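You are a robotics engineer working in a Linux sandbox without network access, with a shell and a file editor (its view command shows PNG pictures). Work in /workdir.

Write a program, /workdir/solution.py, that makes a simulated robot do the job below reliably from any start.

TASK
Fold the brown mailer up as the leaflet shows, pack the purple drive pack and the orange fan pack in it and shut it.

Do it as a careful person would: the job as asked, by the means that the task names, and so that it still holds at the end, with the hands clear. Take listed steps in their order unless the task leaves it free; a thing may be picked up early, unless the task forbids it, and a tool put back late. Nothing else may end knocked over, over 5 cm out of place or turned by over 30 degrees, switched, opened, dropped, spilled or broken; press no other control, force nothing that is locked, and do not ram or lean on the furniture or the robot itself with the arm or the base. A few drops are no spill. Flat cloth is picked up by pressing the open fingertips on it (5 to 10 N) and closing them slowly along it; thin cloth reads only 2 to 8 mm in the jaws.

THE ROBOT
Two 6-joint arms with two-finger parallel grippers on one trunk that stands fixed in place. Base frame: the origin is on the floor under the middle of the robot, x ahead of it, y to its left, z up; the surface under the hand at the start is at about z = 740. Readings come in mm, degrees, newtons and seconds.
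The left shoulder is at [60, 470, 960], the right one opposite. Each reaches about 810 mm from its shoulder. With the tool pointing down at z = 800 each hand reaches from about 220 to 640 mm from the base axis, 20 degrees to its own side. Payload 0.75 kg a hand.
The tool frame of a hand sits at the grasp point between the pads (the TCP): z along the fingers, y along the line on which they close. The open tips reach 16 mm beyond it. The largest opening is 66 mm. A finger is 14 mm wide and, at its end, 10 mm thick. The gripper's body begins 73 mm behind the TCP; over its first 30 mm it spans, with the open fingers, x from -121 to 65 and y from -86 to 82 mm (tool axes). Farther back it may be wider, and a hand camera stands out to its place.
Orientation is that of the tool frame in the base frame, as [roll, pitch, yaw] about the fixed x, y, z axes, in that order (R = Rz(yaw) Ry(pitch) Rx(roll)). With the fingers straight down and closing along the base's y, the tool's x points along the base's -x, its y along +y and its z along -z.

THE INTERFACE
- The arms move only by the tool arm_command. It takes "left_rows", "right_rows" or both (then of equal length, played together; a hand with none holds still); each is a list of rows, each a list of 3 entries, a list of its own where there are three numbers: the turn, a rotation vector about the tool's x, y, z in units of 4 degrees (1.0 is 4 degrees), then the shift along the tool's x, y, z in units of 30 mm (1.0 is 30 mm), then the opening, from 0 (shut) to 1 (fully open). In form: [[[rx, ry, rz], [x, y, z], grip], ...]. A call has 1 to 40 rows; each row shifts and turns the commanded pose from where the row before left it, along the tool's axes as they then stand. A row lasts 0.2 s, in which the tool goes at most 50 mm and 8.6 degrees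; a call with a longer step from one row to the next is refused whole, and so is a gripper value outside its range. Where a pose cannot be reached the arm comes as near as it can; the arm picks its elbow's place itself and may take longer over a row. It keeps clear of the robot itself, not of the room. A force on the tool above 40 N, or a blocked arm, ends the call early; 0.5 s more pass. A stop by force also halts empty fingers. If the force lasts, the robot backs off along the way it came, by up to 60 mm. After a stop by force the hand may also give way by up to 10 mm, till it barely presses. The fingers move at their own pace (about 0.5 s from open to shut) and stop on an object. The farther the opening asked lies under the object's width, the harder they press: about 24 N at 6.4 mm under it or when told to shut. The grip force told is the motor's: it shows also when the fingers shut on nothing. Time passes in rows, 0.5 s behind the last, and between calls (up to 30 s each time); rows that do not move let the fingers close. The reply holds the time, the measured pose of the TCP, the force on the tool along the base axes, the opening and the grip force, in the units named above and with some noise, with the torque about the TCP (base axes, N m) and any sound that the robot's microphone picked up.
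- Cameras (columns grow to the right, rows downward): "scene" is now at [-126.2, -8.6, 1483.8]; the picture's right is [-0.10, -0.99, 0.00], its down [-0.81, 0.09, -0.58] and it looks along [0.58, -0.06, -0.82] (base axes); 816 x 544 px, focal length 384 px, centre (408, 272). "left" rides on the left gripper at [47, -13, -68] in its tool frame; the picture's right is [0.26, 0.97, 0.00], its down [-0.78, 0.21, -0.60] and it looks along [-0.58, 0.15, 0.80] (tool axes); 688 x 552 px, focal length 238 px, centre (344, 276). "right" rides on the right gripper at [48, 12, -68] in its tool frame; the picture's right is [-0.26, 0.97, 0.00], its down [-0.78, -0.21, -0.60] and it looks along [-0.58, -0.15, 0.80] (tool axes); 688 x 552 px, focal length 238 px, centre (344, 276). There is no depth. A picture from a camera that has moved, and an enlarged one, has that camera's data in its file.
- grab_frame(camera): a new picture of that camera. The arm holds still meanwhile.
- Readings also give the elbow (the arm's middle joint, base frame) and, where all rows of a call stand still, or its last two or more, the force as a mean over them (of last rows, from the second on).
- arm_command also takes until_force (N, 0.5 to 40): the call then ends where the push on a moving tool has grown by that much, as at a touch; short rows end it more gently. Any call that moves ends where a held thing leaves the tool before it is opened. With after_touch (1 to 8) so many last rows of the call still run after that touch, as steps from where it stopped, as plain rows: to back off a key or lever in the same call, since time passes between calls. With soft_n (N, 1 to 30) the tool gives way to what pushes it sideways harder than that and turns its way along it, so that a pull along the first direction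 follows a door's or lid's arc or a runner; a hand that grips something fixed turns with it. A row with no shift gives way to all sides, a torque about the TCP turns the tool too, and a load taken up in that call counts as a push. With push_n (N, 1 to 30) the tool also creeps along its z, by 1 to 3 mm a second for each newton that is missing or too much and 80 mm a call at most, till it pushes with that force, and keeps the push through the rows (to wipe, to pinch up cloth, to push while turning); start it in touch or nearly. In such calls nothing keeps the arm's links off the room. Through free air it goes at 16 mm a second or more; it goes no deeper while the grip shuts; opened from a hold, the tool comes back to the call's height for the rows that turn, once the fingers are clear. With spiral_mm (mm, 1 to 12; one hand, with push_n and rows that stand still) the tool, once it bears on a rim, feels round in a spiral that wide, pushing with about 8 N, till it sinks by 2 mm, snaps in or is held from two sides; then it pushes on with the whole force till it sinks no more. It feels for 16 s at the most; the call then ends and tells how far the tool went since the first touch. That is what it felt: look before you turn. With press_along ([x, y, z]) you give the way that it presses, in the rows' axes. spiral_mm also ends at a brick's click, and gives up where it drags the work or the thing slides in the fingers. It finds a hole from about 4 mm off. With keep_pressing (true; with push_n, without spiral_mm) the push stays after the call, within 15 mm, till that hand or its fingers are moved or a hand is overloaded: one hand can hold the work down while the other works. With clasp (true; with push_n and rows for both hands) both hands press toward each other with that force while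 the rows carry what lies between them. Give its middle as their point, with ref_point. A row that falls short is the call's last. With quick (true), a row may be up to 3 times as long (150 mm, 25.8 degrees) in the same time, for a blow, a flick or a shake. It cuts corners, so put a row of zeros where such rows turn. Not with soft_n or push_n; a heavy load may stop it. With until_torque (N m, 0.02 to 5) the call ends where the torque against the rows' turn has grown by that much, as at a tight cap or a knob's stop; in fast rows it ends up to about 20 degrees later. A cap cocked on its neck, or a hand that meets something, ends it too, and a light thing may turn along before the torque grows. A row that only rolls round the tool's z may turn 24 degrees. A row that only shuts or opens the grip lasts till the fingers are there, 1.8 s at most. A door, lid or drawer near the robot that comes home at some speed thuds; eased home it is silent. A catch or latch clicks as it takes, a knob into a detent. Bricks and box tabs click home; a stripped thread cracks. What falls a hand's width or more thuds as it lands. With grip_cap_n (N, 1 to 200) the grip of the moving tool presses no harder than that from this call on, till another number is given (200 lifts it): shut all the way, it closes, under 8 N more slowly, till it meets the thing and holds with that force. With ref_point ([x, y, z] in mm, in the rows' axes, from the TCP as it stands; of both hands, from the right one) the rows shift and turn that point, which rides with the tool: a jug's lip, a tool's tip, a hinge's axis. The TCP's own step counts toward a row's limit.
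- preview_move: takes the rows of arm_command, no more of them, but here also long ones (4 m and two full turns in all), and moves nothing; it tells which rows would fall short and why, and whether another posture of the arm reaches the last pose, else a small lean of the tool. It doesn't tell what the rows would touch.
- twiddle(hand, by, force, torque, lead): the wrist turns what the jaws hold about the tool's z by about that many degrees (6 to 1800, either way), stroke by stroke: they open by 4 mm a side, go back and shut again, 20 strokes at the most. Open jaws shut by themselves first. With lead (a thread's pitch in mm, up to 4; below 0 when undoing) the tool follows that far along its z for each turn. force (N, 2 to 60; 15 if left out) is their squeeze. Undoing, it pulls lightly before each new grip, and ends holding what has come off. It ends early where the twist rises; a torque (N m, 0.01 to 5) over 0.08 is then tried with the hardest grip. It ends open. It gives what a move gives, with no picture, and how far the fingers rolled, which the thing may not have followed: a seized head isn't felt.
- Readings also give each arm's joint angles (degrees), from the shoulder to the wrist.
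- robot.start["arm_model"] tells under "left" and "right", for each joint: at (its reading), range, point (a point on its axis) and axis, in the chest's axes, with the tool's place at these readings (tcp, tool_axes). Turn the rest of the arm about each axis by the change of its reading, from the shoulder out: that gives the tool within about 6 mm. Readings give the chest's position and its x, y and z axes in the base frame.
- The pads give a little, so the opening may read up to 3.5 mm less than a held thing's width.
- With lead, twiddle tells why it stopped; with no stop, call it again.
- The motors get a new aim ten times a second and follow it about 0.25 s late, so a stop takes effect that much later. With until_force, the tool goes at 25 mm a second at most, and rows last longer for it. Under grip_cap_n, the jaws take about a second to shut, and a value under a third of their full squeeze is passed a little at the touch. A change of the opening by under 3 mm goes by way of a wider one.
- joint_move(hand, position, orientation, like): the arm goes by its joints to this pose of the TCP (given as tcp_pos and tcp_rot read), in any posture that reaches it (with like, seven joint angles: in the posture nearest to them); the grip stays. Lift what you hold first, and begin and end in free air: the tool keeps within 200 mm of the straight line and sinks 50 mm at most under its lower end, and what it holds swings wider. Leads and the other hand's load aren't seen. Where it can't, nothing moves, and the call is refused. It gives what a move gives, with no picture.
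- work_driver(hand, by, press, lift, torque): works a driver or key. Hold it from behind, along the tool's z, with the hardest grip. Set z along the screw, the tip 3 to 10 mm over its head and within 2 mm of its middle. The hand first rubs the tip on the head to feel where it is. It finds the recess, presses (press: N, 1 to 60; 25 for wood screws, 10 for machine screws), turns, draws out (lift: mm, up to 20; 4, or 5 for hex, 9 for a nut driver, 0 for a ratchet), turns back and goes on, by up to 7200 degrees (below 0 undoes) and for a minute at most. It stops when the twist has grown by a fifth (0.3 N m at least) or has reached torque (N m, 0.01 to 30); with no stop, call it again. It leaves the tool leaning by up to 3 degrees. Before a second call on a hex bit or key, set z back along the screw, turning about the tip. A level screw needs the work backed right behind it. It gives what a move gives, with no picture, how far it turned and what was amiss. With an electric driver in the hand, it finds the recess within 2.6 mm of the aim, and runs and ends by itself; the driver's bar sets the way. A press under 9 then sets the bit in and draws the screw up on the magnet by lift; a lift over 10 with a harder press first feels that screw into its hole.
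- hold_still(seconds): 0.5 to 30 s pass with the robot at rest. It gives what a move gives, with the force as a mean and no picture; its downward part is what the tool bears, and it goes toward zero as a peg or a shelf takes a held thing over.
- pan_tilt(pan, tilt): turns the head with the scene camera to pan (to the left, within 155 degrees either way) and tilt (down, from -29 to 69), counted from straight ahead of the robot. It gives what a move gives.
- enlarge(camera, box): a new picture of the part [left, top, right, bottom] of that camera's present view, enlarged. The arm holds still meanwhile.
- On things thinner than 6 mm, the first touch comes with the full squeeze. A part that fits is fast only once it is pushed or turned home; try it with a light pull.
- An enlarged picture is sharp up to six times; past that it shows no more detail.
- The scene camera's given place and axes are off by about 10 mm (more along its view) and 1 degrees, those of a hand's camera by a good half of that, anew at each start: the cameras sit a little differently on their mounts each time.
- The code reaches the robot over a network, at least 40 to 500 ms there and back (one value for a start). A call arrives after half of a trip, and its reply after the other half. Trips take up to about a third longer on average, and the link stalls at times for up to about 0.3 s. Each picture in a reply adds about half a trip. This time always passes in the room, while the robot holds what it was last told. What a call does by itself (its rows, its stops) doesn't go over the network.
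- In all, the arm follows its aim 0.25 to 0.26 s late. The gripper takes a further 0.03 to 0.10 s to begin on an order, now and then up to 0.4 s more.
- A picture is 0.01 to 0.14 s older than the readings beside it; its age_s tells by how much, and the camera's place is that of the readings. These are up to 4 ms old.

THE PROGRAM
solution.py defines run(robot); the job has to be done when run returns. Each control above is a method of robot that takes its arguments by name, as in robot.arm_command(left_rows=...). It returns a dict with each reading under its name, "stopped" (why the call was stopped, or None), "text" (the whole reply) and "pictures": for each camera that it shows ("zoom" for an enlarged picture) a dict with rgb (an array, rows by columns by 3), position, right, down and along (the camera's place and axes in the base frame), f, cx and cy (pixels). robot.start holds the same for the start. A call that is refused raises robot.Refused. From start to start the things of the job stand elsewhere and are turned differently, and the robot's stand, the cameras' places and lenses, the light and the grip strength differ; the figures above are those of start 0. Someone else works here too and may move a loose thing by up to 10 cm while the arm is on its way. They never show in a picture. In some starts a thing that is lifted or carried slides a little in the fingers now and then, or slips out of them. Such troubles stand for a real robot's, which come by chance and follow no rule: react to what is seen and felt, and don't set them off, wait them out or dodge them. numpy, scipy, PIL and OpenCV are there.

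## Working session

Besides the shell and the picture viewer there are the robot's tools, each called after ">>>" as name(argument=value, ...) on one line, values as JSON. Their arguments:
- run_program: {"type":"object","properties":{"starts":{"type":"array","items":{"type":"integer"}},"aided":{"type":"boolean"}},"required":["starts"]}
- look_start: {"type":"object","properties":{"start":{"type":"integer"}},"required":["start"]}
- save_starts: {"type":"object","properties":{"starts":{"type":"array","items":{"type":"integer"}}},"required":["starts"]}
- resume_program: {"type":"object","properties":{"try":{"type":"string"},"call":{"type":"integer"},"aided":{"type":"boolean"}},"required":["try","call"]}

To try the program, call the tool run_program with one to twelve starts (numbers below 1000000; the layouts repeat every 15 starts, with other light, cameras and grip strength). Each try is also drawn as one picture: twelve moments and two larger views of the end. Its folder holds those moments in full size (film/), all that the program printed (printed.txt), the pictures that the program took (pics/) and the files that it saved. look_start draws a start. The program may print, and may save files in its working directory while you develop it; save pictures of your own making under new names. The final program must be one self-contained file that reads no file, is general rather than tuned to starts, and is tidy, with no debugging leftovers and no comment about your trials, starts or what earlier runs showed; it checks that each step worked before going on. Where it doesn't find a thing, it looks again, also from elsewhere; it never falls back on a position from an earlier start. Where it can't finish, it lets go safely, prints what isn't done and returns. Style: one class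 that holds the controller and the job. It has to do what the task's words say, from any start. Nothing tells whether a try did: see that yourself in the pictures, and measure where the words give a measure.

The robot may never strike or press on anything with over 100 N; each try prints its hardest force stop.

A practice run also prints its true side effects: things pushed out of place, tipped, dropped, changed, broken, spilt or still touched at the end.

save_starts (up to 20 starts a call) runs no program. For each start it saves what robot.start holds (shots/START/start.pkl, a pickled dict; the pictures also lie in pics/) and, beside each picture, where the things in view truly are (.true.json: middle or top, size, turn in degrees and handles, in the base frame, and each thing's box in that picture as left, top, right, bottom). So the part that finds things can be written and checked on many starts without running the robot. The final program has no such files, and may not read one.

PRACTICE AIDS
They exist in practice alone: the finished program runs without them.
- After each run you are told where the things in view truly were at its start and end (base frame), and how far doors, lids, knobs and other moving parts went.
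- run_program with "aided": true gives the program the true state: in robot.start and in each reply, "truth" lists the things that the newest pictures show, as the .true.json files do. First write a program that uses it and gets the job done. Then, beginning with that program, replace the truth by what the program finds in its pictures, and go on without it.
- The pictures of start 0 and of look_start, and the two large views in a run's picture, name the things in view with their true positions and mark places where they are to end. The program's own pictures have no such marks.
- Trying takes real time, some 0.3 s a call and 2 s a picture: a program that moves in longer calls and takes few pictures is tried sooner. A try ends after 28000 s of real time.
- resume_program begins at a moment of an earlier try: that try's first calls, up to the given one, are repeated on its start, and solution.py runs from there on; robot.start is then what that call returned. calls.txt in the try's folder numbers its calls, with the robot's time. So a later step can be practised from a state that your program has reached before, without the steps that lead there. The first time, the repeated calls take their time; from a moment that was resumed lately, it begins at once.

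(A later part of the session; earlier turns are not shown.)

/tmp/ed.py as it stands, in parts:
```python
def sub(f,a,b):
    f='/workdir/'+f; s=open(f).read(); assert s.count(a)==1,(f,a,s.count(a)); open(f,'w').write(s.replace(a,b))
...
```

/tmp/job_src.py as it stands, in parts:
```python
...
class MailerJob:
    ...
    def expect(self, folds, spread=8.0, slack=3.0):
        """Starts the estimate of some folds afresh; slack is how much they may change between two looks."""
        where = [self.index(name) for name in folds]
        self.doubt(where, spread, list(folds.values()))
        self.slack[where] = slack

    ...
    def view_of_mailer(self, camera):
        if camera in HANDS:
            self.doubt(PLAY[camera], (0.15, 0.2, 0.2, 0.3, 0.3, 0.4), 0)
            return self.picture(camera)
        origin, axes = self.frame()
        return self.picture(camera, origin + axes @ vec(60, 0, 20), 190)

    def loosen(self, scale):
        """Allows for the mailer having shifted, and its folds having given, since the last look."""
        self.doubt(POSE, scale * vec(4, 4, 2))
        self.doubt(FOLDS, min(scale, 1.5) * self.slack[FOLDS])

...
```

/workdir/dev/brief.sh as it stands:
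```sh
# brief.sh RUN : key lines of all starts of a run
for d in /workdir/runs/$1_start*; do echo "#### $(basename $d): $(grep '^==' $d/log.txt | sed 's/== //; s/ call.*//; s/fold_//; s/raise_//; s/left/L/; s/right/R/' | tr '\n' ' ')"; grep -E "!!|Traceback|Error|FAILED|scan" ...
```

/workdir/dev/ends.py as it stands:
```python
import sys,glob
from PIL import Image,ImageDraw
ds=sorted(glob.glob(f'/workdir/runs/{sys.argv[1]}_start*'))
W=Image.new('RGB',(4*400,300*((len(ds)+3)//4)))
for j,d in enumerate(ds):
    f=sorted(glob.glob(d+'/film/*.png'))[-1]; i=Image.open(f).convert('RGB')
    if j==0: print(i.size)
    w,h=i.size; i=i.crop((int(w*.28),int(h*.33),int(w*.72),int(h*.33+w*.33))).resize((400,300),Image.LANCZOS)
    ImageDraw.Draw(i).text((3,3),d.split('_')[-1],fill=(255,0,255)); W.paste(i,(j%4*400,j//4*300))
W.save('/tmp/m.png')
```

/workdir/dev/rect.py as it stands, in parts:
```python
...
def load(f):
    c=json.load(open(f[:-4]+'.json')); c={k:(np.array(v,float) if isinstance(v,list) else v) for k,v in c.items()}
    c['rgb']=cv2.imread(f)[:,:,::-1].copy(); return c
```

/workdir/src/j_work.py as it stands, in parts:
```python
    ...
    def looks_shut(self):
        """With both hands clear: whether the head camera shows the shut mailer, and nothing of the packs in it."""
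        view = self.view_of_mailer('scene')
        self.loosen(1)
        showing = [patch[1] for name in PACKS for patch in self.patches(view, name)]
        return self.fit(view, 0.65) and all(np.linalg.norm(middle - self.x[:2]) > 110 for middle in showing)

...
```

```bash
cd /workdir && cp dev/clean060.py solution.py; W=230 T=24 bash dev/brief.sh 063; python3 dev/ends.py 063
```

```text
#### 063_start103: lay_out front_L front_L+ back_R ear_R_back ear_R_front ear_L_back ear_L_front side_L side_R pack_orange pack_purple shove_box lay_out+ crease_tuck_L wing_L wing_R lower_lid tuck_in end 
   !! stop 79 stopped in row 8 (right hand): the force on the tool passed its limit at 40 N (the readings are from after the stop); the commanded pose is now the me
   !! Failed: 79 a hand was stopped (stopped in row 8 (right hand): the force on the tool passed its limit at 40 N (the readings are from after the stop); the commanded pose is now the measured one)
   !! NUDGE 352 orange [ 285.4 -348.   173.4]
   !! nudged to {'name': 'orange fan pack', 'centre': [285.0, -350.0, 748.0], 'size': [50.0, 50.0, 17.0], 'yaw': 83.0, 'tilt': 0, 'foot_top_z': [740.0, 757.0]}
   !! moved 386 orange fan pack [368.0, -75.0, 750.0] [367.0, -103.0, 750.0]
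   !! NUDGE 394 purple [449.4 153.5 137.8]
   !! moved 399 purple drive pack [451.0, 155.0, 748.0] [489.0, 171.0, 748.0]
   !! nudged to {'name': 'purple drive pack', 'centre': [491.0, 173.0, 748.0], 'size': [105.0, 38.0, 16.0], 'yaw': -41.0, 'tilt': 0, 'foot_top_z': [740.0, 756.0]}
   !! SABOTAGE drag [361.7 -48.4  -2.9] [318.7 -36.2  14.9]
   !! moved 433 purple drive pack [369.0, -22.0, 750.0] [318.0, -10.0, 750.0]
   !! moved 433 orange fan pack [366.0, -103.0, 751.0] [340.0, -88.0, 751.0]
   !! dragged to [320.1 -38.   14.7]
   !! moved 450 purple drive pack [319.0, -10.0, 750.0] [378.0, 2.0, 754.0]
   !! moved 450 orange fan pack [341.0, -88.0, 751.0] [380.0, -79.0, 755.0]
   !! looks_shut True [294.1 316.2]
#### 063_start108: lay_out front_L back_R ear_R_back ear_R_front ear_L_back ear_L_front side_L side_R pack_orange pack_purple shove_box lay_out+ crease_tuck_L wing_L wing_R lower_lid tuck_in end 
   !! NUDGE 327 orange [ 351.7 -323.2  123. ]
   !! nudged to {'name': 'orange fan pack', 'centre': [352.0, -324.0, 748.0], 'size': [50.0, 50.0, 17.0], 'yaw': 33.0, 'tilt': 0, 'foot_top_z': [740.0, 757.0]}
   !! moved 361 orange fan pack [406.0, -58.0, 750.0] [403.0, -85.0, 750.0]
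   !! NUDGE 369 purple [664.2 271.1 158. ]
   !! moved 374 purple drive pack [660.0, 277.0, 748.0] [594.0, 306.0, 748.0]
   !! nudged to {'name': 'purple drive pack', 'centre': [593.0, 306.0, 748.0], 'size': [105.0, 38.0, 16.0], 'yaw': 157.0, 'tilt': 0, 'foot_top_z': [740.0, 756.0]}
   !! SABOTAGE drag [403.6 -34.7  -5.3] [300.3 -11.   -8.2]
   !! moved 409 purple drive pack [408.0, -8.0, 750.0] [313.0, 14.0, 750.0]
   !! moved 409 orange fan pack [401.0, -88.0, 750.0] [302.0, -66.0, 751.0]
   !! dragged to [305.2 -13.8  -8.6]
   !! moved 427 purple drive pack [314.0, 14.0, 750.0] [372.0, -13.0, 756.0]
   !! moved 427 orange fan pack [302.0, -65.0, 750.0] [372.0, -93.0, 756.0]
   !! moved 429 purple drive pack [373.0, -14.0, 757.0] [372.0, -15.0, 750.0]
   !! moved 429 orange fan pack [373.0, -94.0, 757.0] [373.0, -94.0, 750.0]
   !! looks_shut True [294.  318.6]
#### 063_start115: lay_out front_R back_L ear_R_back ear_R_front ear_L_back ear_L_front side_L side_R pack_orange pack_purple shove_box lay_out+ crease_tuck_R wing_R wing_L lower_lid tuck_in end 
   !! NUDGE 329 orange [ 398.9 -379.2   78.5]
   !! nudged to {'name': 'orange fan pack', 'centre': [399.0, -386.0, 748.0], 'size': [50.0, 50.0, 17.0], 'yaw': 79.0, 'tilt': 0, 'foot_top_z': [740.0, 757.0]}
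   !! moved 363 orange fan pack [416.0, -19.0, 750.0] [417.0, -45.0, 750.0]
   !! NUDGE 371 purple [621.  281.9  64.6]
   !! moved 376 purple drive pack [622.0, 278.0, 748.0] [593.0, 287.0, 748.0]
   !! nudged to {'name': 'purple drive pack', 'centre': [593.0, 287.0, 748.0], 'size': [105.0, 38.0, 16.0], 'yaw': 63.0, 'tilt': 0, 'foot_top_z': [740.0, 756.0]}
   !! SABOTAGE drag [415.5  12.8  -1.6] [300.2  13.4 -13.9]
   !! moved 411 purple drive pack [418.0, 34.0, 750.0] [313.0, 36.0, 750.0]
   !! moved 411 orange fan pack [419.0, -44.0, 750.0] [297.0, -40.0, 751.0]
   !! dragged to [306.8  15.5 -14.8]
   !! moved 429 purple drive pack [314.0, 35.0, 751.0] [365.0, 30.0, 762.0]
   !! moved 429 orange fan pack [298.0, -42.0, 751.0] [369.0, -49.0, 762.0]
   !! moved 431 purple drive pack [365.0, 30.0, 763.0] [364.0, 28.0, 750.0]
   !! moved 431 orange fan pack [369.0, -49.0, 762.0] [371.0, -50.0, 750.0]
   !! looks_shut True [295.6 318.9]
#### 063_start5003: lay_out front_L back_R ear_R_back ear_R_front ear_L_back lay_out+ ear_L_front side_L side_R pack_orange pack_purple shove_box lay_out++ crease_tuck_R wing_R wing_L lower_lid tuck_in end 
   !! moved 390 orange fan pack [353.0, -55.0, 750.0] [351.0, -82.0, 750.0]
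   !! SABOTAGE drag [351.2 -25.7  -4.3] [316.    6.4  14.1]
   !! moved 425 purple drive pack [350.0, -2.0, 750.0] [353.0, -2.0, 753.0]
   !! moved 428 purple drive pack [353.0, -2.0, 752.0] [317.0, 30.0, 750.0]
   !! moved 428 orange fan pack [353.0, -82.0, 752.0] [341.0, -46.0, 751.0]
   !! dragged to [325.2   7.2  12.8]
   !! moved 445 purple drive pack [318.0, 31.0, 750.0] [358.0, -6.0, 755.0]
   !! moved 445 orange fan pack [342.0, -45.0, 751.0] [364.0, -86.0, 755.0]
   !! moved 447 orange fan pack [365.0, -86.0, 754.0] [364.0, -85.0, 750.0]
   !! looks_shut True [294.7 316.5]
#### 063_start73: lay_out front_L back_R ear_R_back ear_R_front ear_L_back ear_L_front lay_out+ side_L side_R pack_orange pack_purple shove_box lay_out++ crease_tuck_L wing_L wing_R lower_lid tuck_in end 
   !! NUDGE 366 orange [ 284.6 -346.7   82.5]
   !! nudged to {'name': 'orange fan pack', 'centre': [286.0, -350.0, 748.0], 'size': [50.0, 50.0, 17.0], 'yaw': 83.0, 'tilt': 0, 'foot_top_z': [740.0, 757.0]}
   !! moved 400 orange fan pack [364.0, -70.0, 750.0] [360.0, -98.0, 750.0]
   !! NUDGE 408 purple [471.3 158.  116.8]
   !! moved 413 purple drive pack [471.0, 159.0, 748.0] [488.0, 176.0, 748.0]
   !! nudged to {'name': 'purple drive pack', 'centre': [489.0, 177.0, 748.0], 'size': [105.0, 38.0, 16.0], 'yaw': -63.0, 'tilt': 0, 'foot_top_z': [740.0, 756.0]}
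   !! SABOTAGE drag [359.4 -43.2  -7. ] [311.6  -6.2  11.7]
   !! moved 448 purple drive pack [365.0, -18.0, 750.0] [308.0, 21.0, 750.0]
   !! moved 448 orange fan pack [359.0, -98.0, 750.0] [328.0, -58.0, 751.0]
   !! dragged to [312.1  -5.5  10.8]
   !! moved 466 purple drive pack [308.0, 22.0, 750.0] [376.0, 0.0, 752.0]
   !! moved 466 orange fan pack [327.0, -56.0, 750.0] [380.0, -81.0, 753.0]
   scan lid 89 -> 90 tuck 90 -> 58
   !! looks_shut True [214.8 280.4]
#### 063_start74: lay_out front_R back_L ear_R_back ear_R_front ear_L_back ear_L_front side_L side_R pack_orange pack_purple shove_box lay_out+ crease_tuck_R wing_R wing_L lower_lid tuck_in end 
   !! moved 375 orange fan pack [357.0, -15.0, 750.0] [357.0, -42.0, 750.0]
   !! SABOTAGE drag [353.8  12.9  -4. ] [304.1  19.1  12.1]
   !! moved 412 purple drive pack [355.0, 37.0, 750.0] [305.0, 44.0, 751.0]
   !! moved 412 orange fan pack [356.0, -41.0, 750.0] [327.0, -31.0, 751.0]
   !! dragged to [311.1  19.   11.4]
   !! moved 430 purple drive pack [305.0, 43.0, 751.0] [368.0, 34.0, 757.0]
   !! moved 430 orange fan pack [327.0, -31.0, 751.0] [375.0, -44.0, 757.0]
   !! moved 432 purple drive pack [368.0, 35.0, 756.0] [368.0, 35.0, 750.0]
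   !! moved 432 orange fan pack [374.0, -43.0, 756.0] [373.0, -43.0, 750.0]
   !! looks_shut True [295.8 318.3]
(640, 400)
```

View /tmp/m.png

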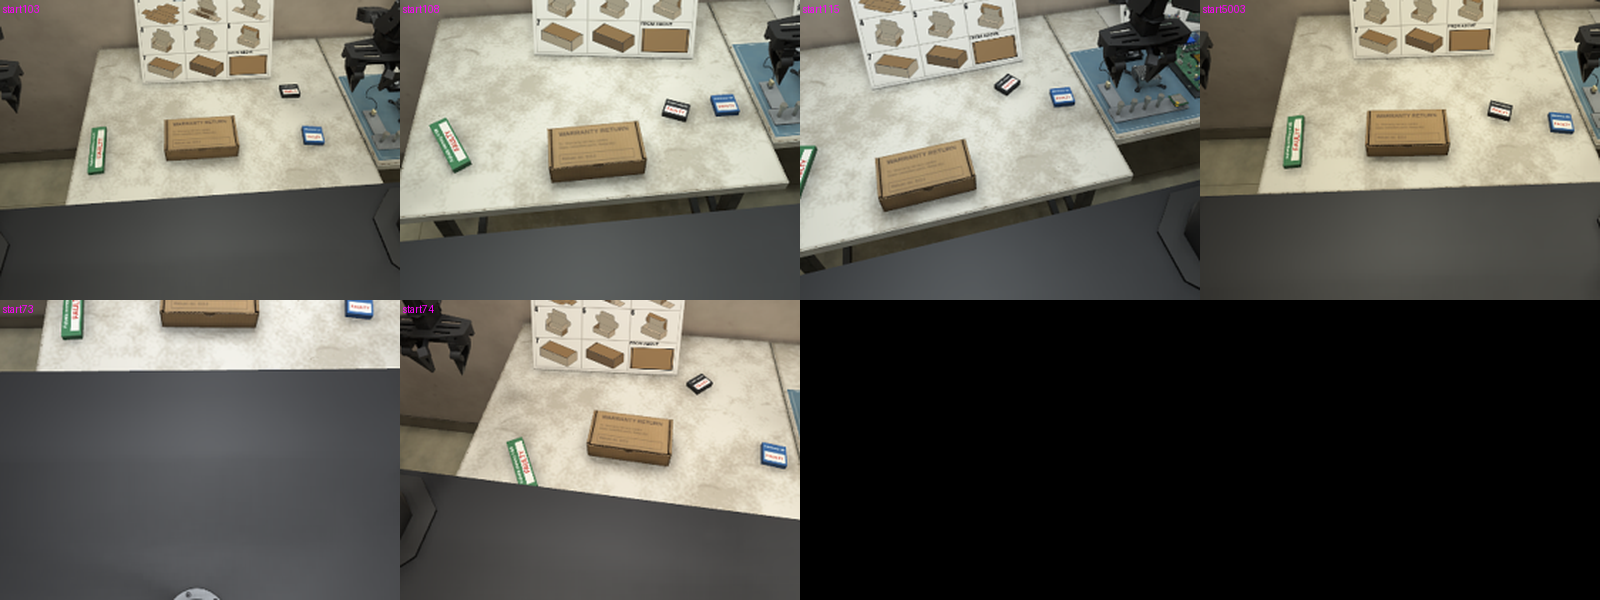

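```bash
cd /workdir && cat dev/ends.py; sed -n '/== raise_front_left call/,/== raise_back/p' runs/063_start103/log.txt | cut -c1-200 | head -50; echo; sed -n '/== lower_lid/,$p' runs/063_start73/log.txt | cut -c1-200 | grep -v "^#[0-9]* [lr]\["; grep -h -B6 -A12 "== lay_out+ " runs/063_start73/log.txt runs/063_start5003/log.txt | cut -c1-200
```

```text
import sys,glob
from PIL import Image,ImageDraw
ds=sorted(glob.glob(f'/workdir/runs/{sys.argv[1]}_start*'))
W=Image.new('RGB',(4*400,300*((len(ds)+3)//4)))
for j,d in enumerate(ds):
    f=sorted(glob.glob(d+'/film/*.png'))[-1]; i=Image.open(f).convert('RGB')
    if j==0: print(i.size)
    w,h=i.size; i=i.crop((int(w*.28),int(h*.33),int(w*.72),int(h*.33+w*.33))).resize((400,300),Image.LANCZOS)
    ImageDraw.Draw(i).text((3,3),d.split('_')[-1],fill=(255,0,255)); W.paste(i,(j%4*400,j//4*300))
W.save('/tmp/m.png')
== raise_front_left call 67 t=140
#70 v25 right 0.66/120 NOFIT pose[344.5 -52.1  -0.8] d[0. 0. 0.] | base[2 0 1] -0 
#71 v26 scene 0.94/269 pose[344.5 -52.   -0.8] d[-0.1  0.1  0. ] | base[3 0 1] -0 
#71 v27 right 0.66/120 pose[344.6 -52.   -0.8] d[ 0.1 -0.   0. ] | base[2 0 1] -0 
#72 r[40 -5  8] e[ 0.2 -0.2  0.3] F[1 1 0] w0.0 | 
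#73 r[40 -5  7] e[ 0.6 -0.   1.1] F[-1  0 19] w0.0 | 
#76 v28 left 0.79/19 pose[344.6 -51.9  -0.7] d[0.  0.1 0.1] | base[2 0 1] -0 
#77 l[-119   30    6] e[ 1.  -1.1 -0. ] F[ 1 -1  0] w0.0 H[1 0 1][ 1 2 17] | 
#78 l[-119   30    4] e[ 1.  -0.8  1.5] F[ 0 -2  7] w0.0 | 
   !! stop 79 stopped in row 8 (right hand): the force on the tool passed its limit at 40 N (the readings are from after the stop); the commanded pose is now the me
   !! Failed: 79 a hand was stopped (stopped in row 8 (right hand): the force on the tool passed its limit at 40 N (the readings are from after the stop); the commanded pose is now the measured one)
#79 l[-108   29    6] e[0. 0. 0.] F[ 0  0 -1] w0.0 | base[ 8 -2  1] -0
#80 l[-102   32   30] e[ 3.7 -3.9 10.5] F[ 0  0 -1] w0.0 | base[ 7 -1  1] -0
#81 l[-76  43 105] e[ 4.3 -3.4 10.2] F[ 0  0 -1] w0.0 | 
#82 r[ 47 -20  28] e[3.1 2.5 9.3] F[ 1  0 -2] w0.0 | base[ 7 -2  1] -0
#83 r[ 63 -71  88] e[1.8 1.6 9.5] F[-1  0 -1] w0.0 | 
#90 v29 scene 0.94/332 pose[350.2 -53.3  -1.2] d[ 5.6 -1.4 -0.5] | base[ 2 -1  1] 0 
#91 v30 spot scene orange None 
#91 v31 spot scene purple [447.  153.8 139. ] err [-3.  -1.2] 1.0 box[ 95.3 210.4] z8.0 tilt0
== raise_front_left+ call 91 t=201
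#94 v32 right 0.64/120 NOFIT pose[350.2 -53.3  -1.2] d[0. 0. 0.] | base[ 2 -1  1] 0 
#95 v33 scene 0.94/267 pose[350.1 -53.2  -1.2] d[-0.   0.1  0. ] | base[ 2 -1  1] 0 
#95 v34 right 0.64/120 pose[350.2 -53.2  -1.2] d[ 0.1 -0.   0. ] | base[ 2 -1  1] 0 
#96 r[40 -5  8] e[ 1.  -0.3  0.1] F[-1 -1  0] w0.0 | 
#97 r[40 -5  7] e[ 0.7 -0.3  0.8] F[ 2  1 17] w0.0 | 
#100 v35 left 0.81/19 pose[350.1 -53.1  -1.1] d[-0.1  0.1  0.1] | base[ 2 -1  1] 0 
#101 l[-119   30    6] e[ 0.5 -0.9  0.8] F[ 0 -1  0] w0.0 | 
#102 l[-119   30    4] e[ 0.6 -0.6  1.2] F[-1  1 11] w0.0 | 
#103 l[-113   30    6] e[ 1.1  0.1 -0.3] F[-10   1   9] w0.0 | 
#104 l[-113   30    6] e[ 1.1  0.1 -0.1] F[-7  2  1] w0.0 | 
#105 l[-87  30  43] e[-4.3 -0.9  0.9] F[-2 -1  2] w0.0 | base[ 3 -1  1] 0 F=52
#106 l[-59  30  42] e[-3.4 -2.4  2.2] F[-1 -3  1] w0.0 | base[ 3 -1  1] 0 F=85
#107 l[-21  30  18] e[-3.1 -1.6  5. ] F[-3 -1  5] w0.0 | base[ 3 -1  1] 0 F=146 Lfe=-17 Rfe=-17
#109 l[-73  30  40] e[ 0.5 -0.7 -0.9] F[ 3 -5  0] w0.0 | base[ 3 -1  1] 0 F=87 Lfe=-10 Rfe=-10
#115 v36 scene 0.94/375 pose[351.  -53.6  -1.3] d[ 1.  -0.4 -0.2] | base[2 0 1] 0 
#116 v37 spot scene orange None 
#116 v38 spot scene purple [447.1 153.8 139. ] err [-2.9 -1.2] 1.0 box[ 94.2 210.8] z8.0 tilt0
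== raise_back_right call 116 t=289

== lower_lid call 534 t=1549
#544 v116 right 0.88/156 pose[372.  -26.8  -0.7] d[-0.6  0.9  0.1] | base[-2 -1  1] -0 | EST Lt=90 Li=90
   watch lid 38/37.4 tuck 70/70.6 holder [-0.7 94.4 59.5]
== tuck_in call 544 t=1596
#567 v117 right 0.90/151 pose[370.8 -27.7  -0.8] d[-1.2 -0.9 -0.1] | base[-1 -1  1] -0 | EST Lt=90 Li=90
   scan lid 89 -> 90 tuck 90 -> 58
#567 v118 right 0.90/152 pose[370.8 -28.1  -0.8] d[-0.  -0.4  0. ] | base[-1 -1  1] -0 | EST tuck=58 Lt=90 Li=90
   watch lid 91/90.8 tuck 58/88.7 holder [ 0.1 95.6 58.6]
#573 v119 scene 0.76/280 pose[371.5 -30.7  -1.4] d[ 0.7 -2.7 -0.6] | base[0 1 1] 0 | EST tuck=58 Lt=90 Li=90
   !! looks_shut True [214.8 280.4]
== end call 573 t=1700
#203 v57 scene 0.84/415 pose[356.4 -44.9  -3.3] d[0.4 0.1 0. ] | base[ 1 -1  1] 0 
#204 v58 spot scene orange None 
#204 v59 spot scene purple [449.7 154.4 138.5] err [-0.3 -0.6] 0.5 box[ 82.1 204.9] z8.0 tilt0
#205 r[ 73 -68 106] e[ 2.4 -0.1  0.6] F[1 1 6] w1.5 | base[3 0 1] -1 B=84 lid=-17
#206 r[ 73 -68 106] e[ 2.4 -0.1  0.8] F[0 0 0] w39.3 | base[3 0 1] -1 lid=-20
#207 r[  73 -165  106] e[ 0.2 -0.2  0.9] F[ 0  0 -1] w39.3 | base[3 0 1] -1
== lay_out+ call 210 t=666
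#212 v60 spot scene orange [ 284.4 -346.7  172.9] err [-1.6  3.3] -0.1 box[ -52.9 -308.6] z8.0 tilt0
#214 v61 spot scene purple [451.6 155.4 136.4] err [-0.4 -0.6] 0.4 box[ 84. 206.] z8.0 tilt0
   plan [356.4 -44.9  -3.3] [356.4 -44.9  -3.3] [356.4 -44.9  -3.3] edge 225.0
   grasp purple [451.6 155.4 136.4] (array([ 83.7, 205.3,   4. ]), array([  6.1,  -5.2, -56.7]))
#217 v62 spot left purple [452.  157.6 136.4] err [-0.   1.6] 0.4 box[ 84. 206.] z8.0 tilt0
   grasp purple [452.  157.6 136.4] (array([ 83.9, 207.5,   4. ]), array([  6.1,  -5.2, -56.7]))
#218 l[ 84 208   4] e[-0.4  0.1  0.4] F[-3  1  1] w58.2 | 
#219 l[ 84 208   4] e[0.2 0.3 0.6] F[0 0 0] w36.2 | 
#220 l[ 74 216  93] e[-0.7 -0.2 -2.8] F[ 1 -1 -1] w36.2 | 
#224 l[102 211  13] e[ 1.3 -1.5  0.4] F[-1  1 -1] w36.2 | 
#225 l[102 211   5] e[0.6 0.5 0.9] F[-4  2  0] w36.2 | 
#226 l[102 211   5] e[ 0.7 -0.   1.4] F[-1  0  0] w50.5 | 
--
#189 v53 scene 0.87/421 pose[386.7 -29.4  -4.8] d[ 0.8 -1.2 -0.5] | base[-3 -3  1] -0 
#190 v54 spot scene orange None 
#190 v55 spot scene purple [500.1 162.5  41.8] err [2.1 2.5] -0.2 box[ 95.1 198. ] z8.0 tilt0
#191 r[ 73 -68 106] e[ 1.4 -0.2 -1.1] F[2 2 8] w1.4 | base[-1 -2  2] -1 tilt1 B=83 lid=-15
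#192 r[ 73 -68 106] e[ 1.3 -0.1 -1.2] F[-2 -1  0] w39.4 | base[-1 -2  1] -1 lid=-21
#193 r[  73 -165  106] e[-1.3  0.9 -1.3] F[ 1  0 -1] w39.4 | base[-1 -2  1] -1
== lay_out+ call 196 t=574
#198 v56 spot scene orange [ 297.8 -328.2  124.7] err [4.8 2.8] 0.7 box[ -68.3 -308.4] z8.0 tilt0
#200 v57 spot scene purple [503.  162.8  43.3] err [2.  1.8] 0.3 box[ 98.  199.3] z8.0 tilt0
   plan [386.7 -29.4  -4.8] [338.9 -29.7  -4.8] [351. -30.   0.] edge 222.0
#204 v58 right 0.48/86 NOFIT pose[386.7 -29.4  -4.8] d[0. 0. 0.] | base[-1 -2  1] -1 
#205 v59 scene 0.88/441 pose[388.8 -28.3  -6.1] d[ 2.1  1.1 -1.3] | base[-3 -3  1] 0 
#205 v60 right 0.47/87 NOFIT pose[388.8 -28.3  -6.1] d[0. 0. 0.] | base[-3 -3  1] 0 
#206 r[ 84 -68 103] e[-0.1  1.   0.5] F[ 1  1 -1] w30.4 | 
#207 r[ 84 -68 103] e[1.3 0.7 1. ] F[0 1 0] w1.3 | base[-2 -2  2] -1 tilt1 B=78 lid=-18
#208 r[ 84 -68 103] e[0.2 0.3 0.9] F[3 2 5] w1.3 | base[-3 -3  1] -1
#209 r[ 69 -68 107] e[0.2 0.2 1.3] F[-1  0 10] w1.3 | base[-2 -3  1] -1 B=88 lid=-21
#210 r[ 38 -66 107] e[-0.5 -0.5  0.9] F[-1  1  0] w1.3 | base[-45  -8   1] 5 B=81 lid=-14
#211 r[ 73 -68 106] e[ 0.7 -0.3 -0.4] F[0 1 6] w1.3 | base[-8 -2  4] -1 tilt3 B=79 lid=-9
```

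```bash
cd /workdir && python3 - <<'E'
exec(open('/workdir/dev/ed.py').read())
sub('src/j_work.py','''        view = self.view_of_mailer('scene')
        self.loosen(1)
        showing''','''        view = self.view_of_mailer('scene')
        self.expect({'tuck': 90}, 2, 1)
        self.loosen(1)
        showing''')
E
ls runs/061_start918244/pics | grep png | head -60 | tr '\n' ' '; cat shots/4/pics/000_scene.true.json | python3 -c "
import json,sys
for t in json.load(sys.stdin)['things']:
    if 'pack' in t['name'] or t['name']=='brown mailer': print(t['name'],t.get('centre'),t.get('size'),t.get('yaw'))"; cat dev/mont.py
```

```text
000_left.png 000_right.png 000_scene.png 007_scene.png 008_zoom.png 011_left.png 014_left.png 016_left.png 020_left.png 023_left.png 027_zoom.png 030_right.png 033_right.png 035_right.png 038_right.png 041_right.png 045_zoom.png 046_scene.png 047_zoom.png 048_scene.png 049_zoom.png 050_zoom.png 051_scene.png 052_zoom.png 053_scene.png 054_zoom.png 058_left.png 075_scene.png 076_zoom.png 080_left.png 081_zoom.png 087_right.png 101_zoom.png 102_scene.png 103_zoom.png 104_scene.png 105_zoom.png 108_right.png 124_scene.png 125_zoom.png 128_left.png 129_zoom.png 135_right.png 148_zoom.png 149_scene.png 150_zoom.png 151_scene.png 152_zoom.png 153_zoom.png 156_left.png 157_zoom.png 163_right.png 181_zoom.png 182_zoom.png 185_right.png 191_left.png 206_right.png 227_zoom.png 228_zoom.png 232_left.png brown mailer [321.0, 50.0, 741.0] [191.0, 97.0, 2.0] -59.0
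purple drive pack [455.0, 234.0, 750.0] [105.0, 38.0, 16.0] -167.0
orange fan pack [280.0, -191.0, 748.0] [50.0, 50.0, 17.0] 160.0
import sys,glob
from PIL import Image,ImageDraw
# mont.py cols scale files...
cols=int(sys.argv[1]); sc=float(sys.argv[2]); fs=sys.argv[3:]
ims=[Image.open(f).convert('RGB') for f in fs]
w=int(max(i.width for i in ims)*sc); h=int(max(i.height for i in ims)*sc)
W=Image.new('RGB',(w*cols,h*((len(ims)+cols-1)//cols)))
for j,(f,i) in enumerate(zip(fs,ims)):
    i=i.resize((int(i.width*sc),int(i.height*sc)),Image.LANCZOS); ImageDraw.Draw(i).text((3,3),f.split('/')[-1][:-4],fill=(255,0,255))
    W.paste(i,((j%cols)*w,(j//cols)*h))
W.save('/tmp/m.png')
```

View /workdir/runs/061_start918244/film.png

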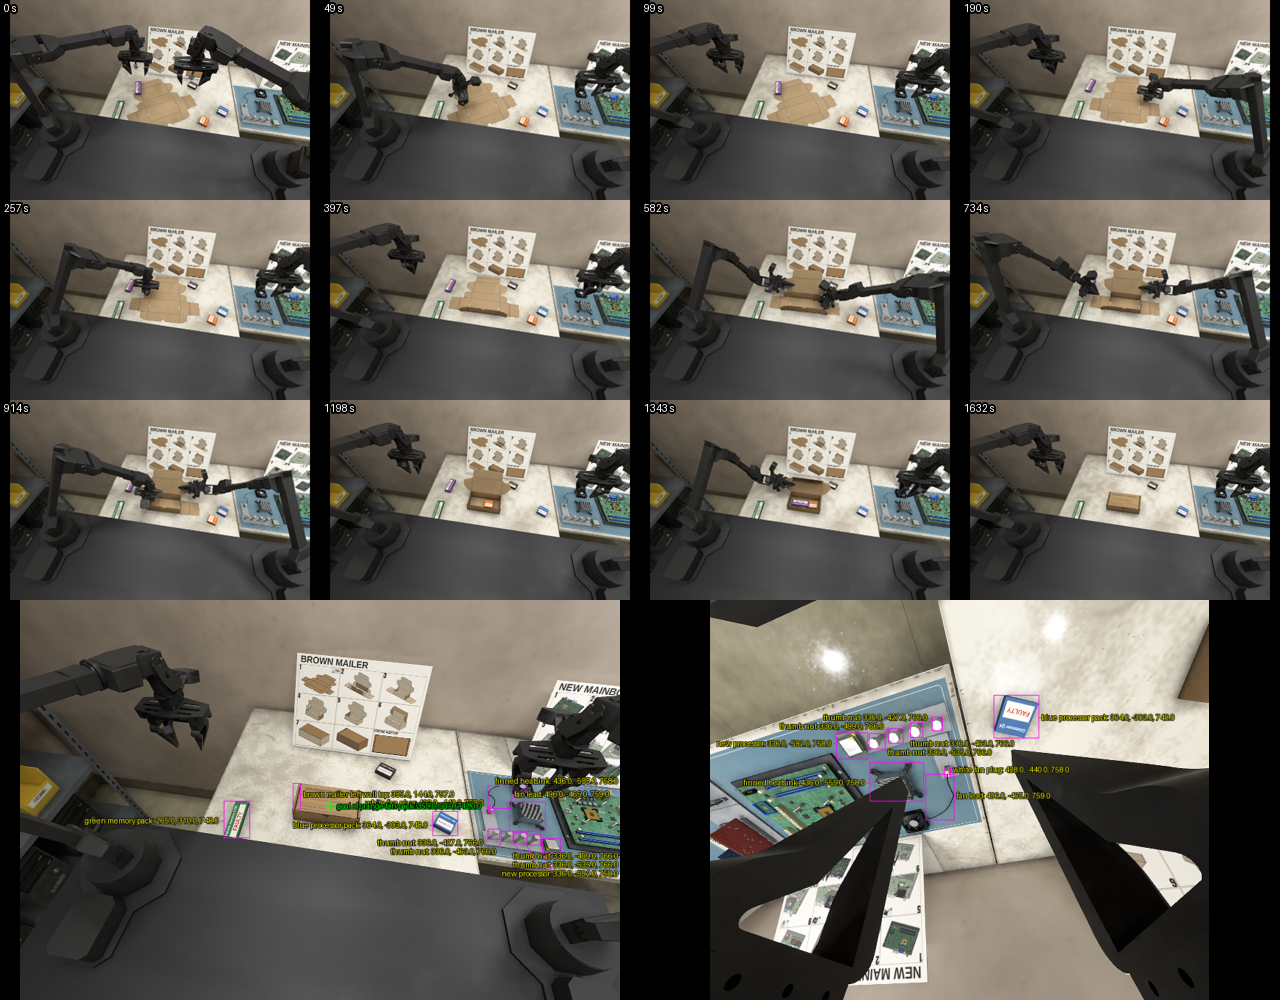

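```bash
cd /workdir && python3 - <<'E'
import glob,json,numpy as np,cv2
d='runs/061_start918244/pics/'
ims=[]
for f in sorted(glob.glob(d+'*_scene.png')):
    p=json.load(open(f[:-4]+'.json')); im=cv2.imread(f)
    A=np.c_[p['right'],p['down'],p['along']]
    xs,ys=np.arange(480,200,-1.),np.arange(-100,-400,-1.)
    P=np.dstack([*np.meshgrid(ys,xs)[::-1],np.full((len(xs),len(ys)),752.)])
    L=(P-p['position'])@A; px=p['f']*L[...,:2]/L[...,2:]+(p['cx'],p['cy'])
    o=cv2.remap(im,np.float32(px),None,cv2.INTER_CUBIC); cv2.putText(o,f[-13:-10],(3,15),0,.6,(255,0,255),2); ims.append(o)
while len(ims)%5: ims.append(0*ims[0])
cv2.imwrite('/tmp/m.png',np.vstack([np.hstack(ims[i:i+5]) for i in range(0,len(ims),5)]))
E
```

```text
(no output)
```

View /tmp/m.png

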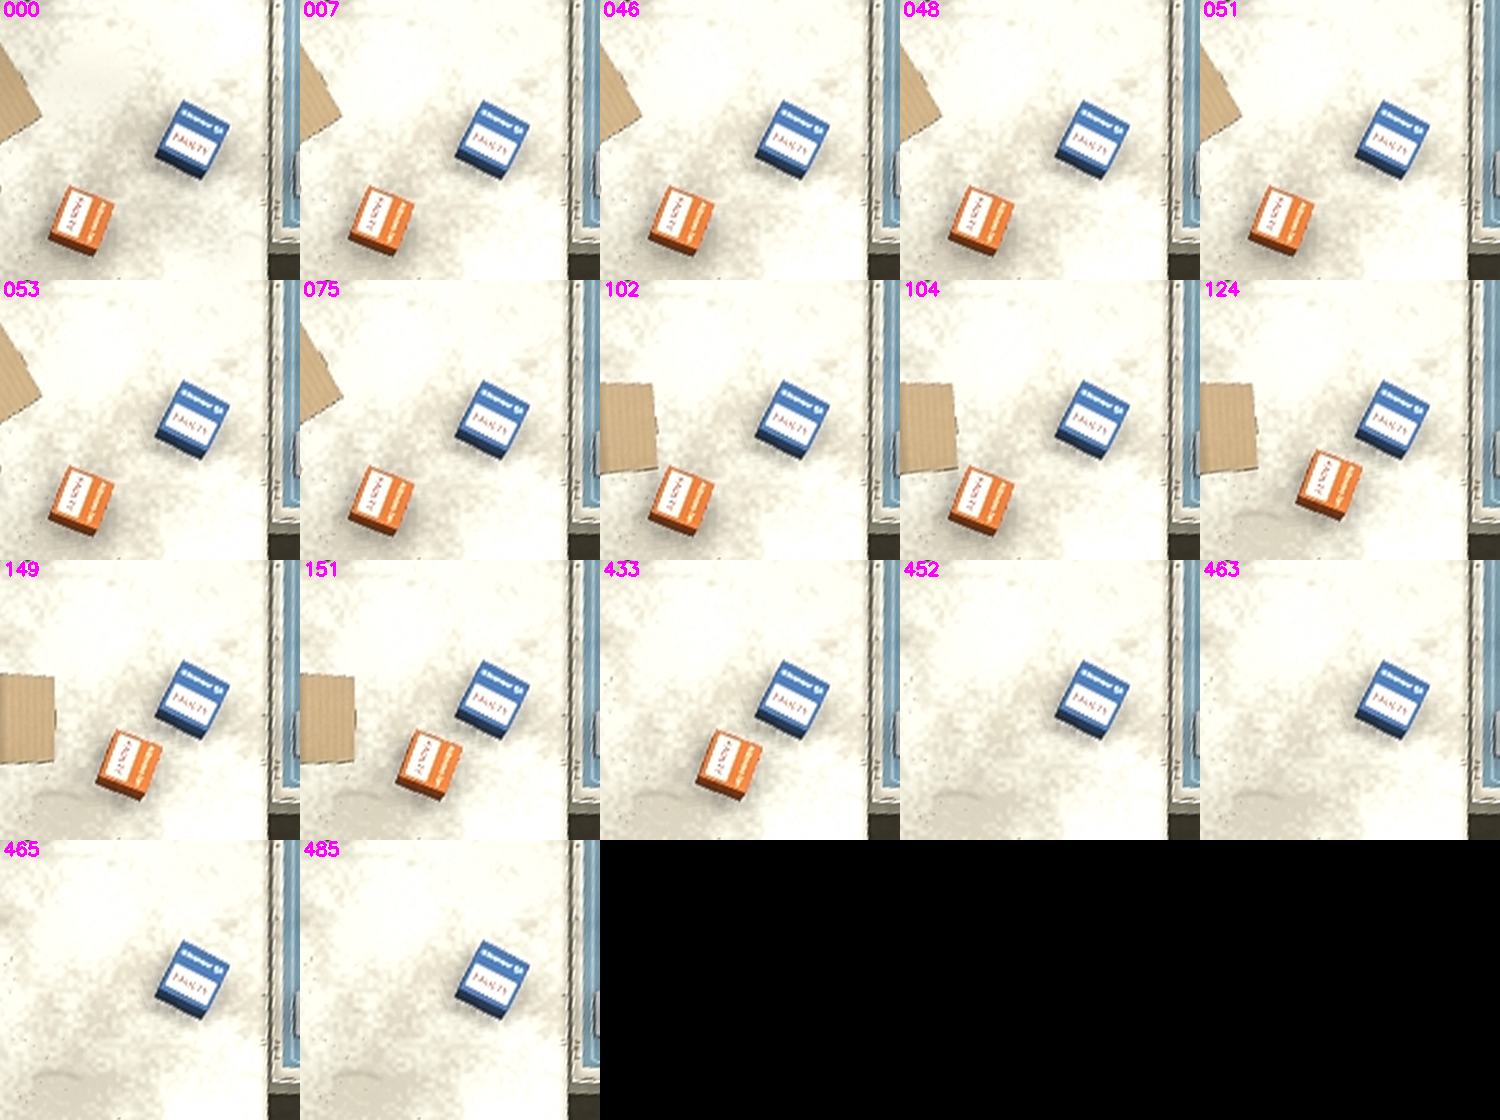

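```bash
cd /workdir && cat > dev/ba.py <<'E'
"""ba.py RUN: first and last head pictures from above, overlaid (start=red channel, end=green+blue)."""
import glob,json,numpy as np,cv2,sys
ims=[]
for d in sorted(glob.glob(f'/workdir/runs/{sys.argv[1]}_start*')):
    fs=sorted(glob.glob(d+'/pics/*_scene.png')); o=[]
    for f in (fs[1],fs[-1]):
        p=json.load(open(f[:-4]+'.json')); im=cv2.imread(f,0); A=np.c_[p['right'],p['down'],p['along']]
        xs,ys=np.arange(700,200,-1.8),np.arange(470,-470,-1.8)
        P=np.dstack([*np.meshgrid(ys,xs)[::-1],np.full((len(xs),len(ys)),752.)])
        L=(P-p['position'])@A; o.append(cv2.remap(im,np.float32(p['f']*L[...,:2]/L[...,2:]+(p['cx'],p['cy'])),None,cv2.INTER_CUBIC))
    o=np.dstack([o[1],o[1],o[0]]); cv2.putText(o,d.split('_')[-1],(3,15),0,.6,(255,0,255),2); ims.append(o)
while len(ims)%3: ims.append(0*ims[0])
cv2.imwrite('/tmp/m.png',np.vstack([np.hstack(ims[i:i+3]) for i in range(0,len(ims),3)]))
E
python3 dev/ba.py 061
```

```text
(no output)
```

View /tmp/m.png

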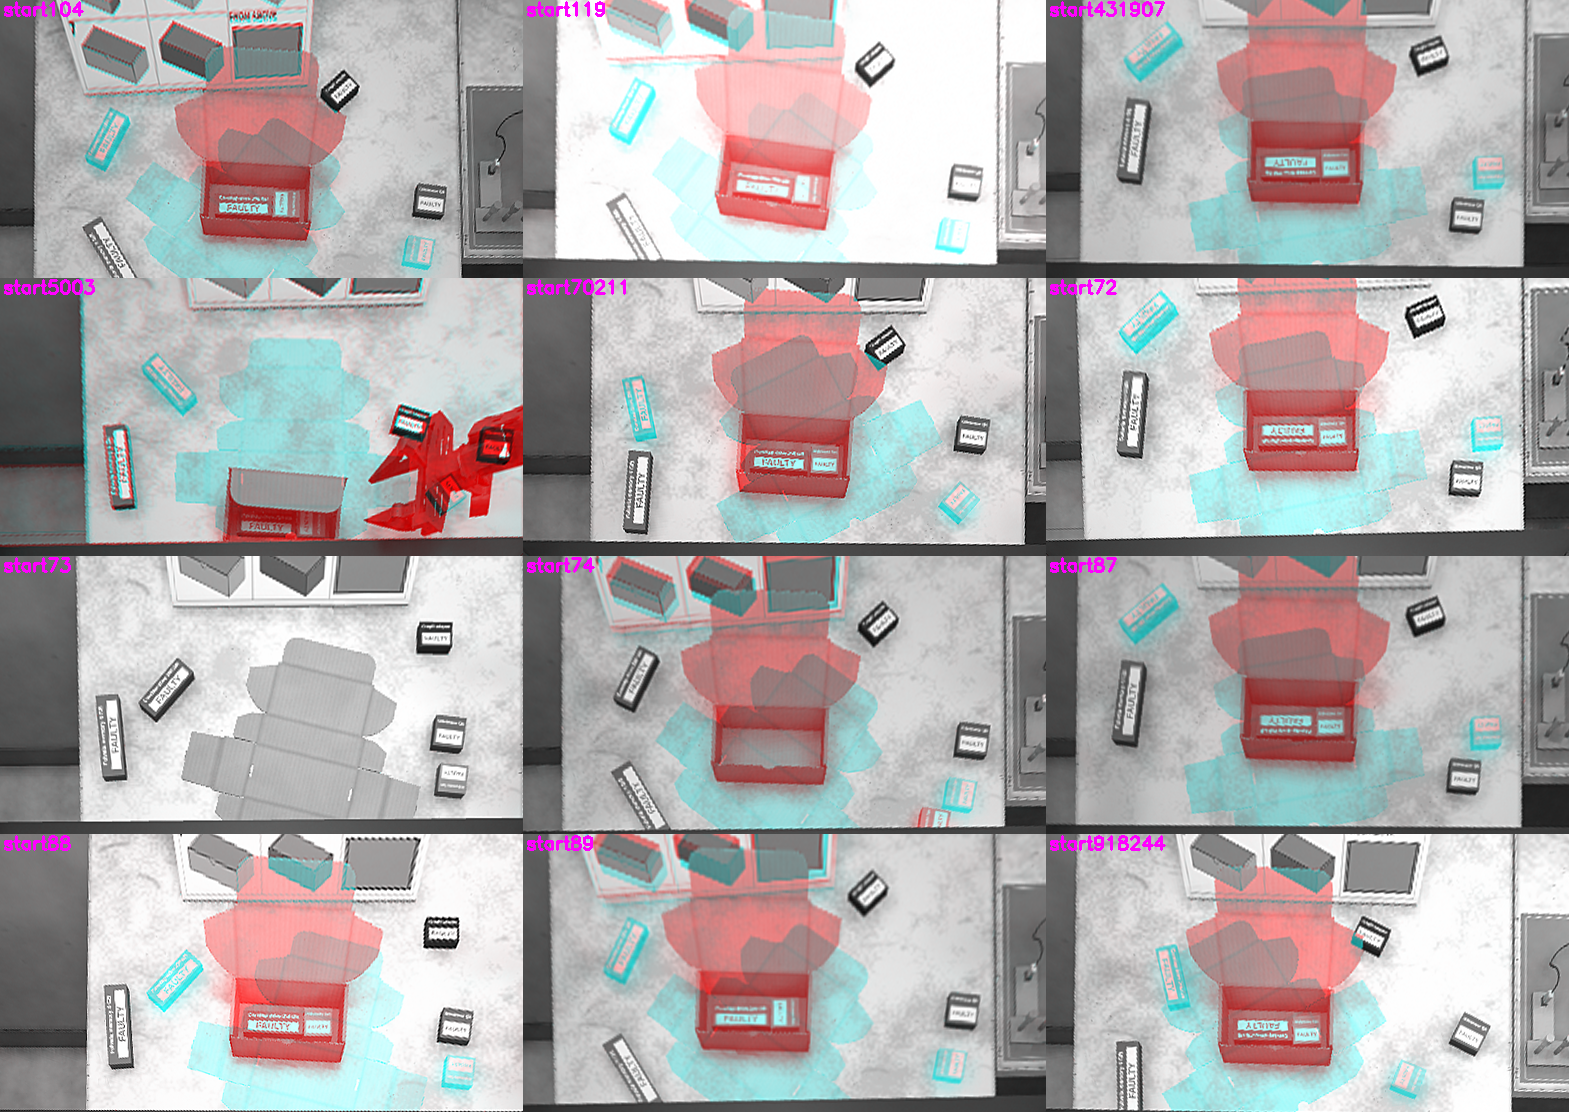

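```bash
cd /workdir && cat src/*.py > solution.py && python3 -c "
import ast;ast.parse(open('solution.py').read())
import random; random.seed(11)
print([15*random.randrange(100,66000)+k for k in (0,1,2,3,4,5,6,7,8,9,13,14)])" && python3 -m pyflakes solution.py; cp solution.py dev/clean064.py; rm -rf /tmp/src_run064; cp -r src /tmp/src_run064
```

```text
[890910, 916996, 889832, 374853, 364549, 936890, 367536, 186547, 879533, 598014, 280288, 179774]
python3.13: No module named pyflakes
```

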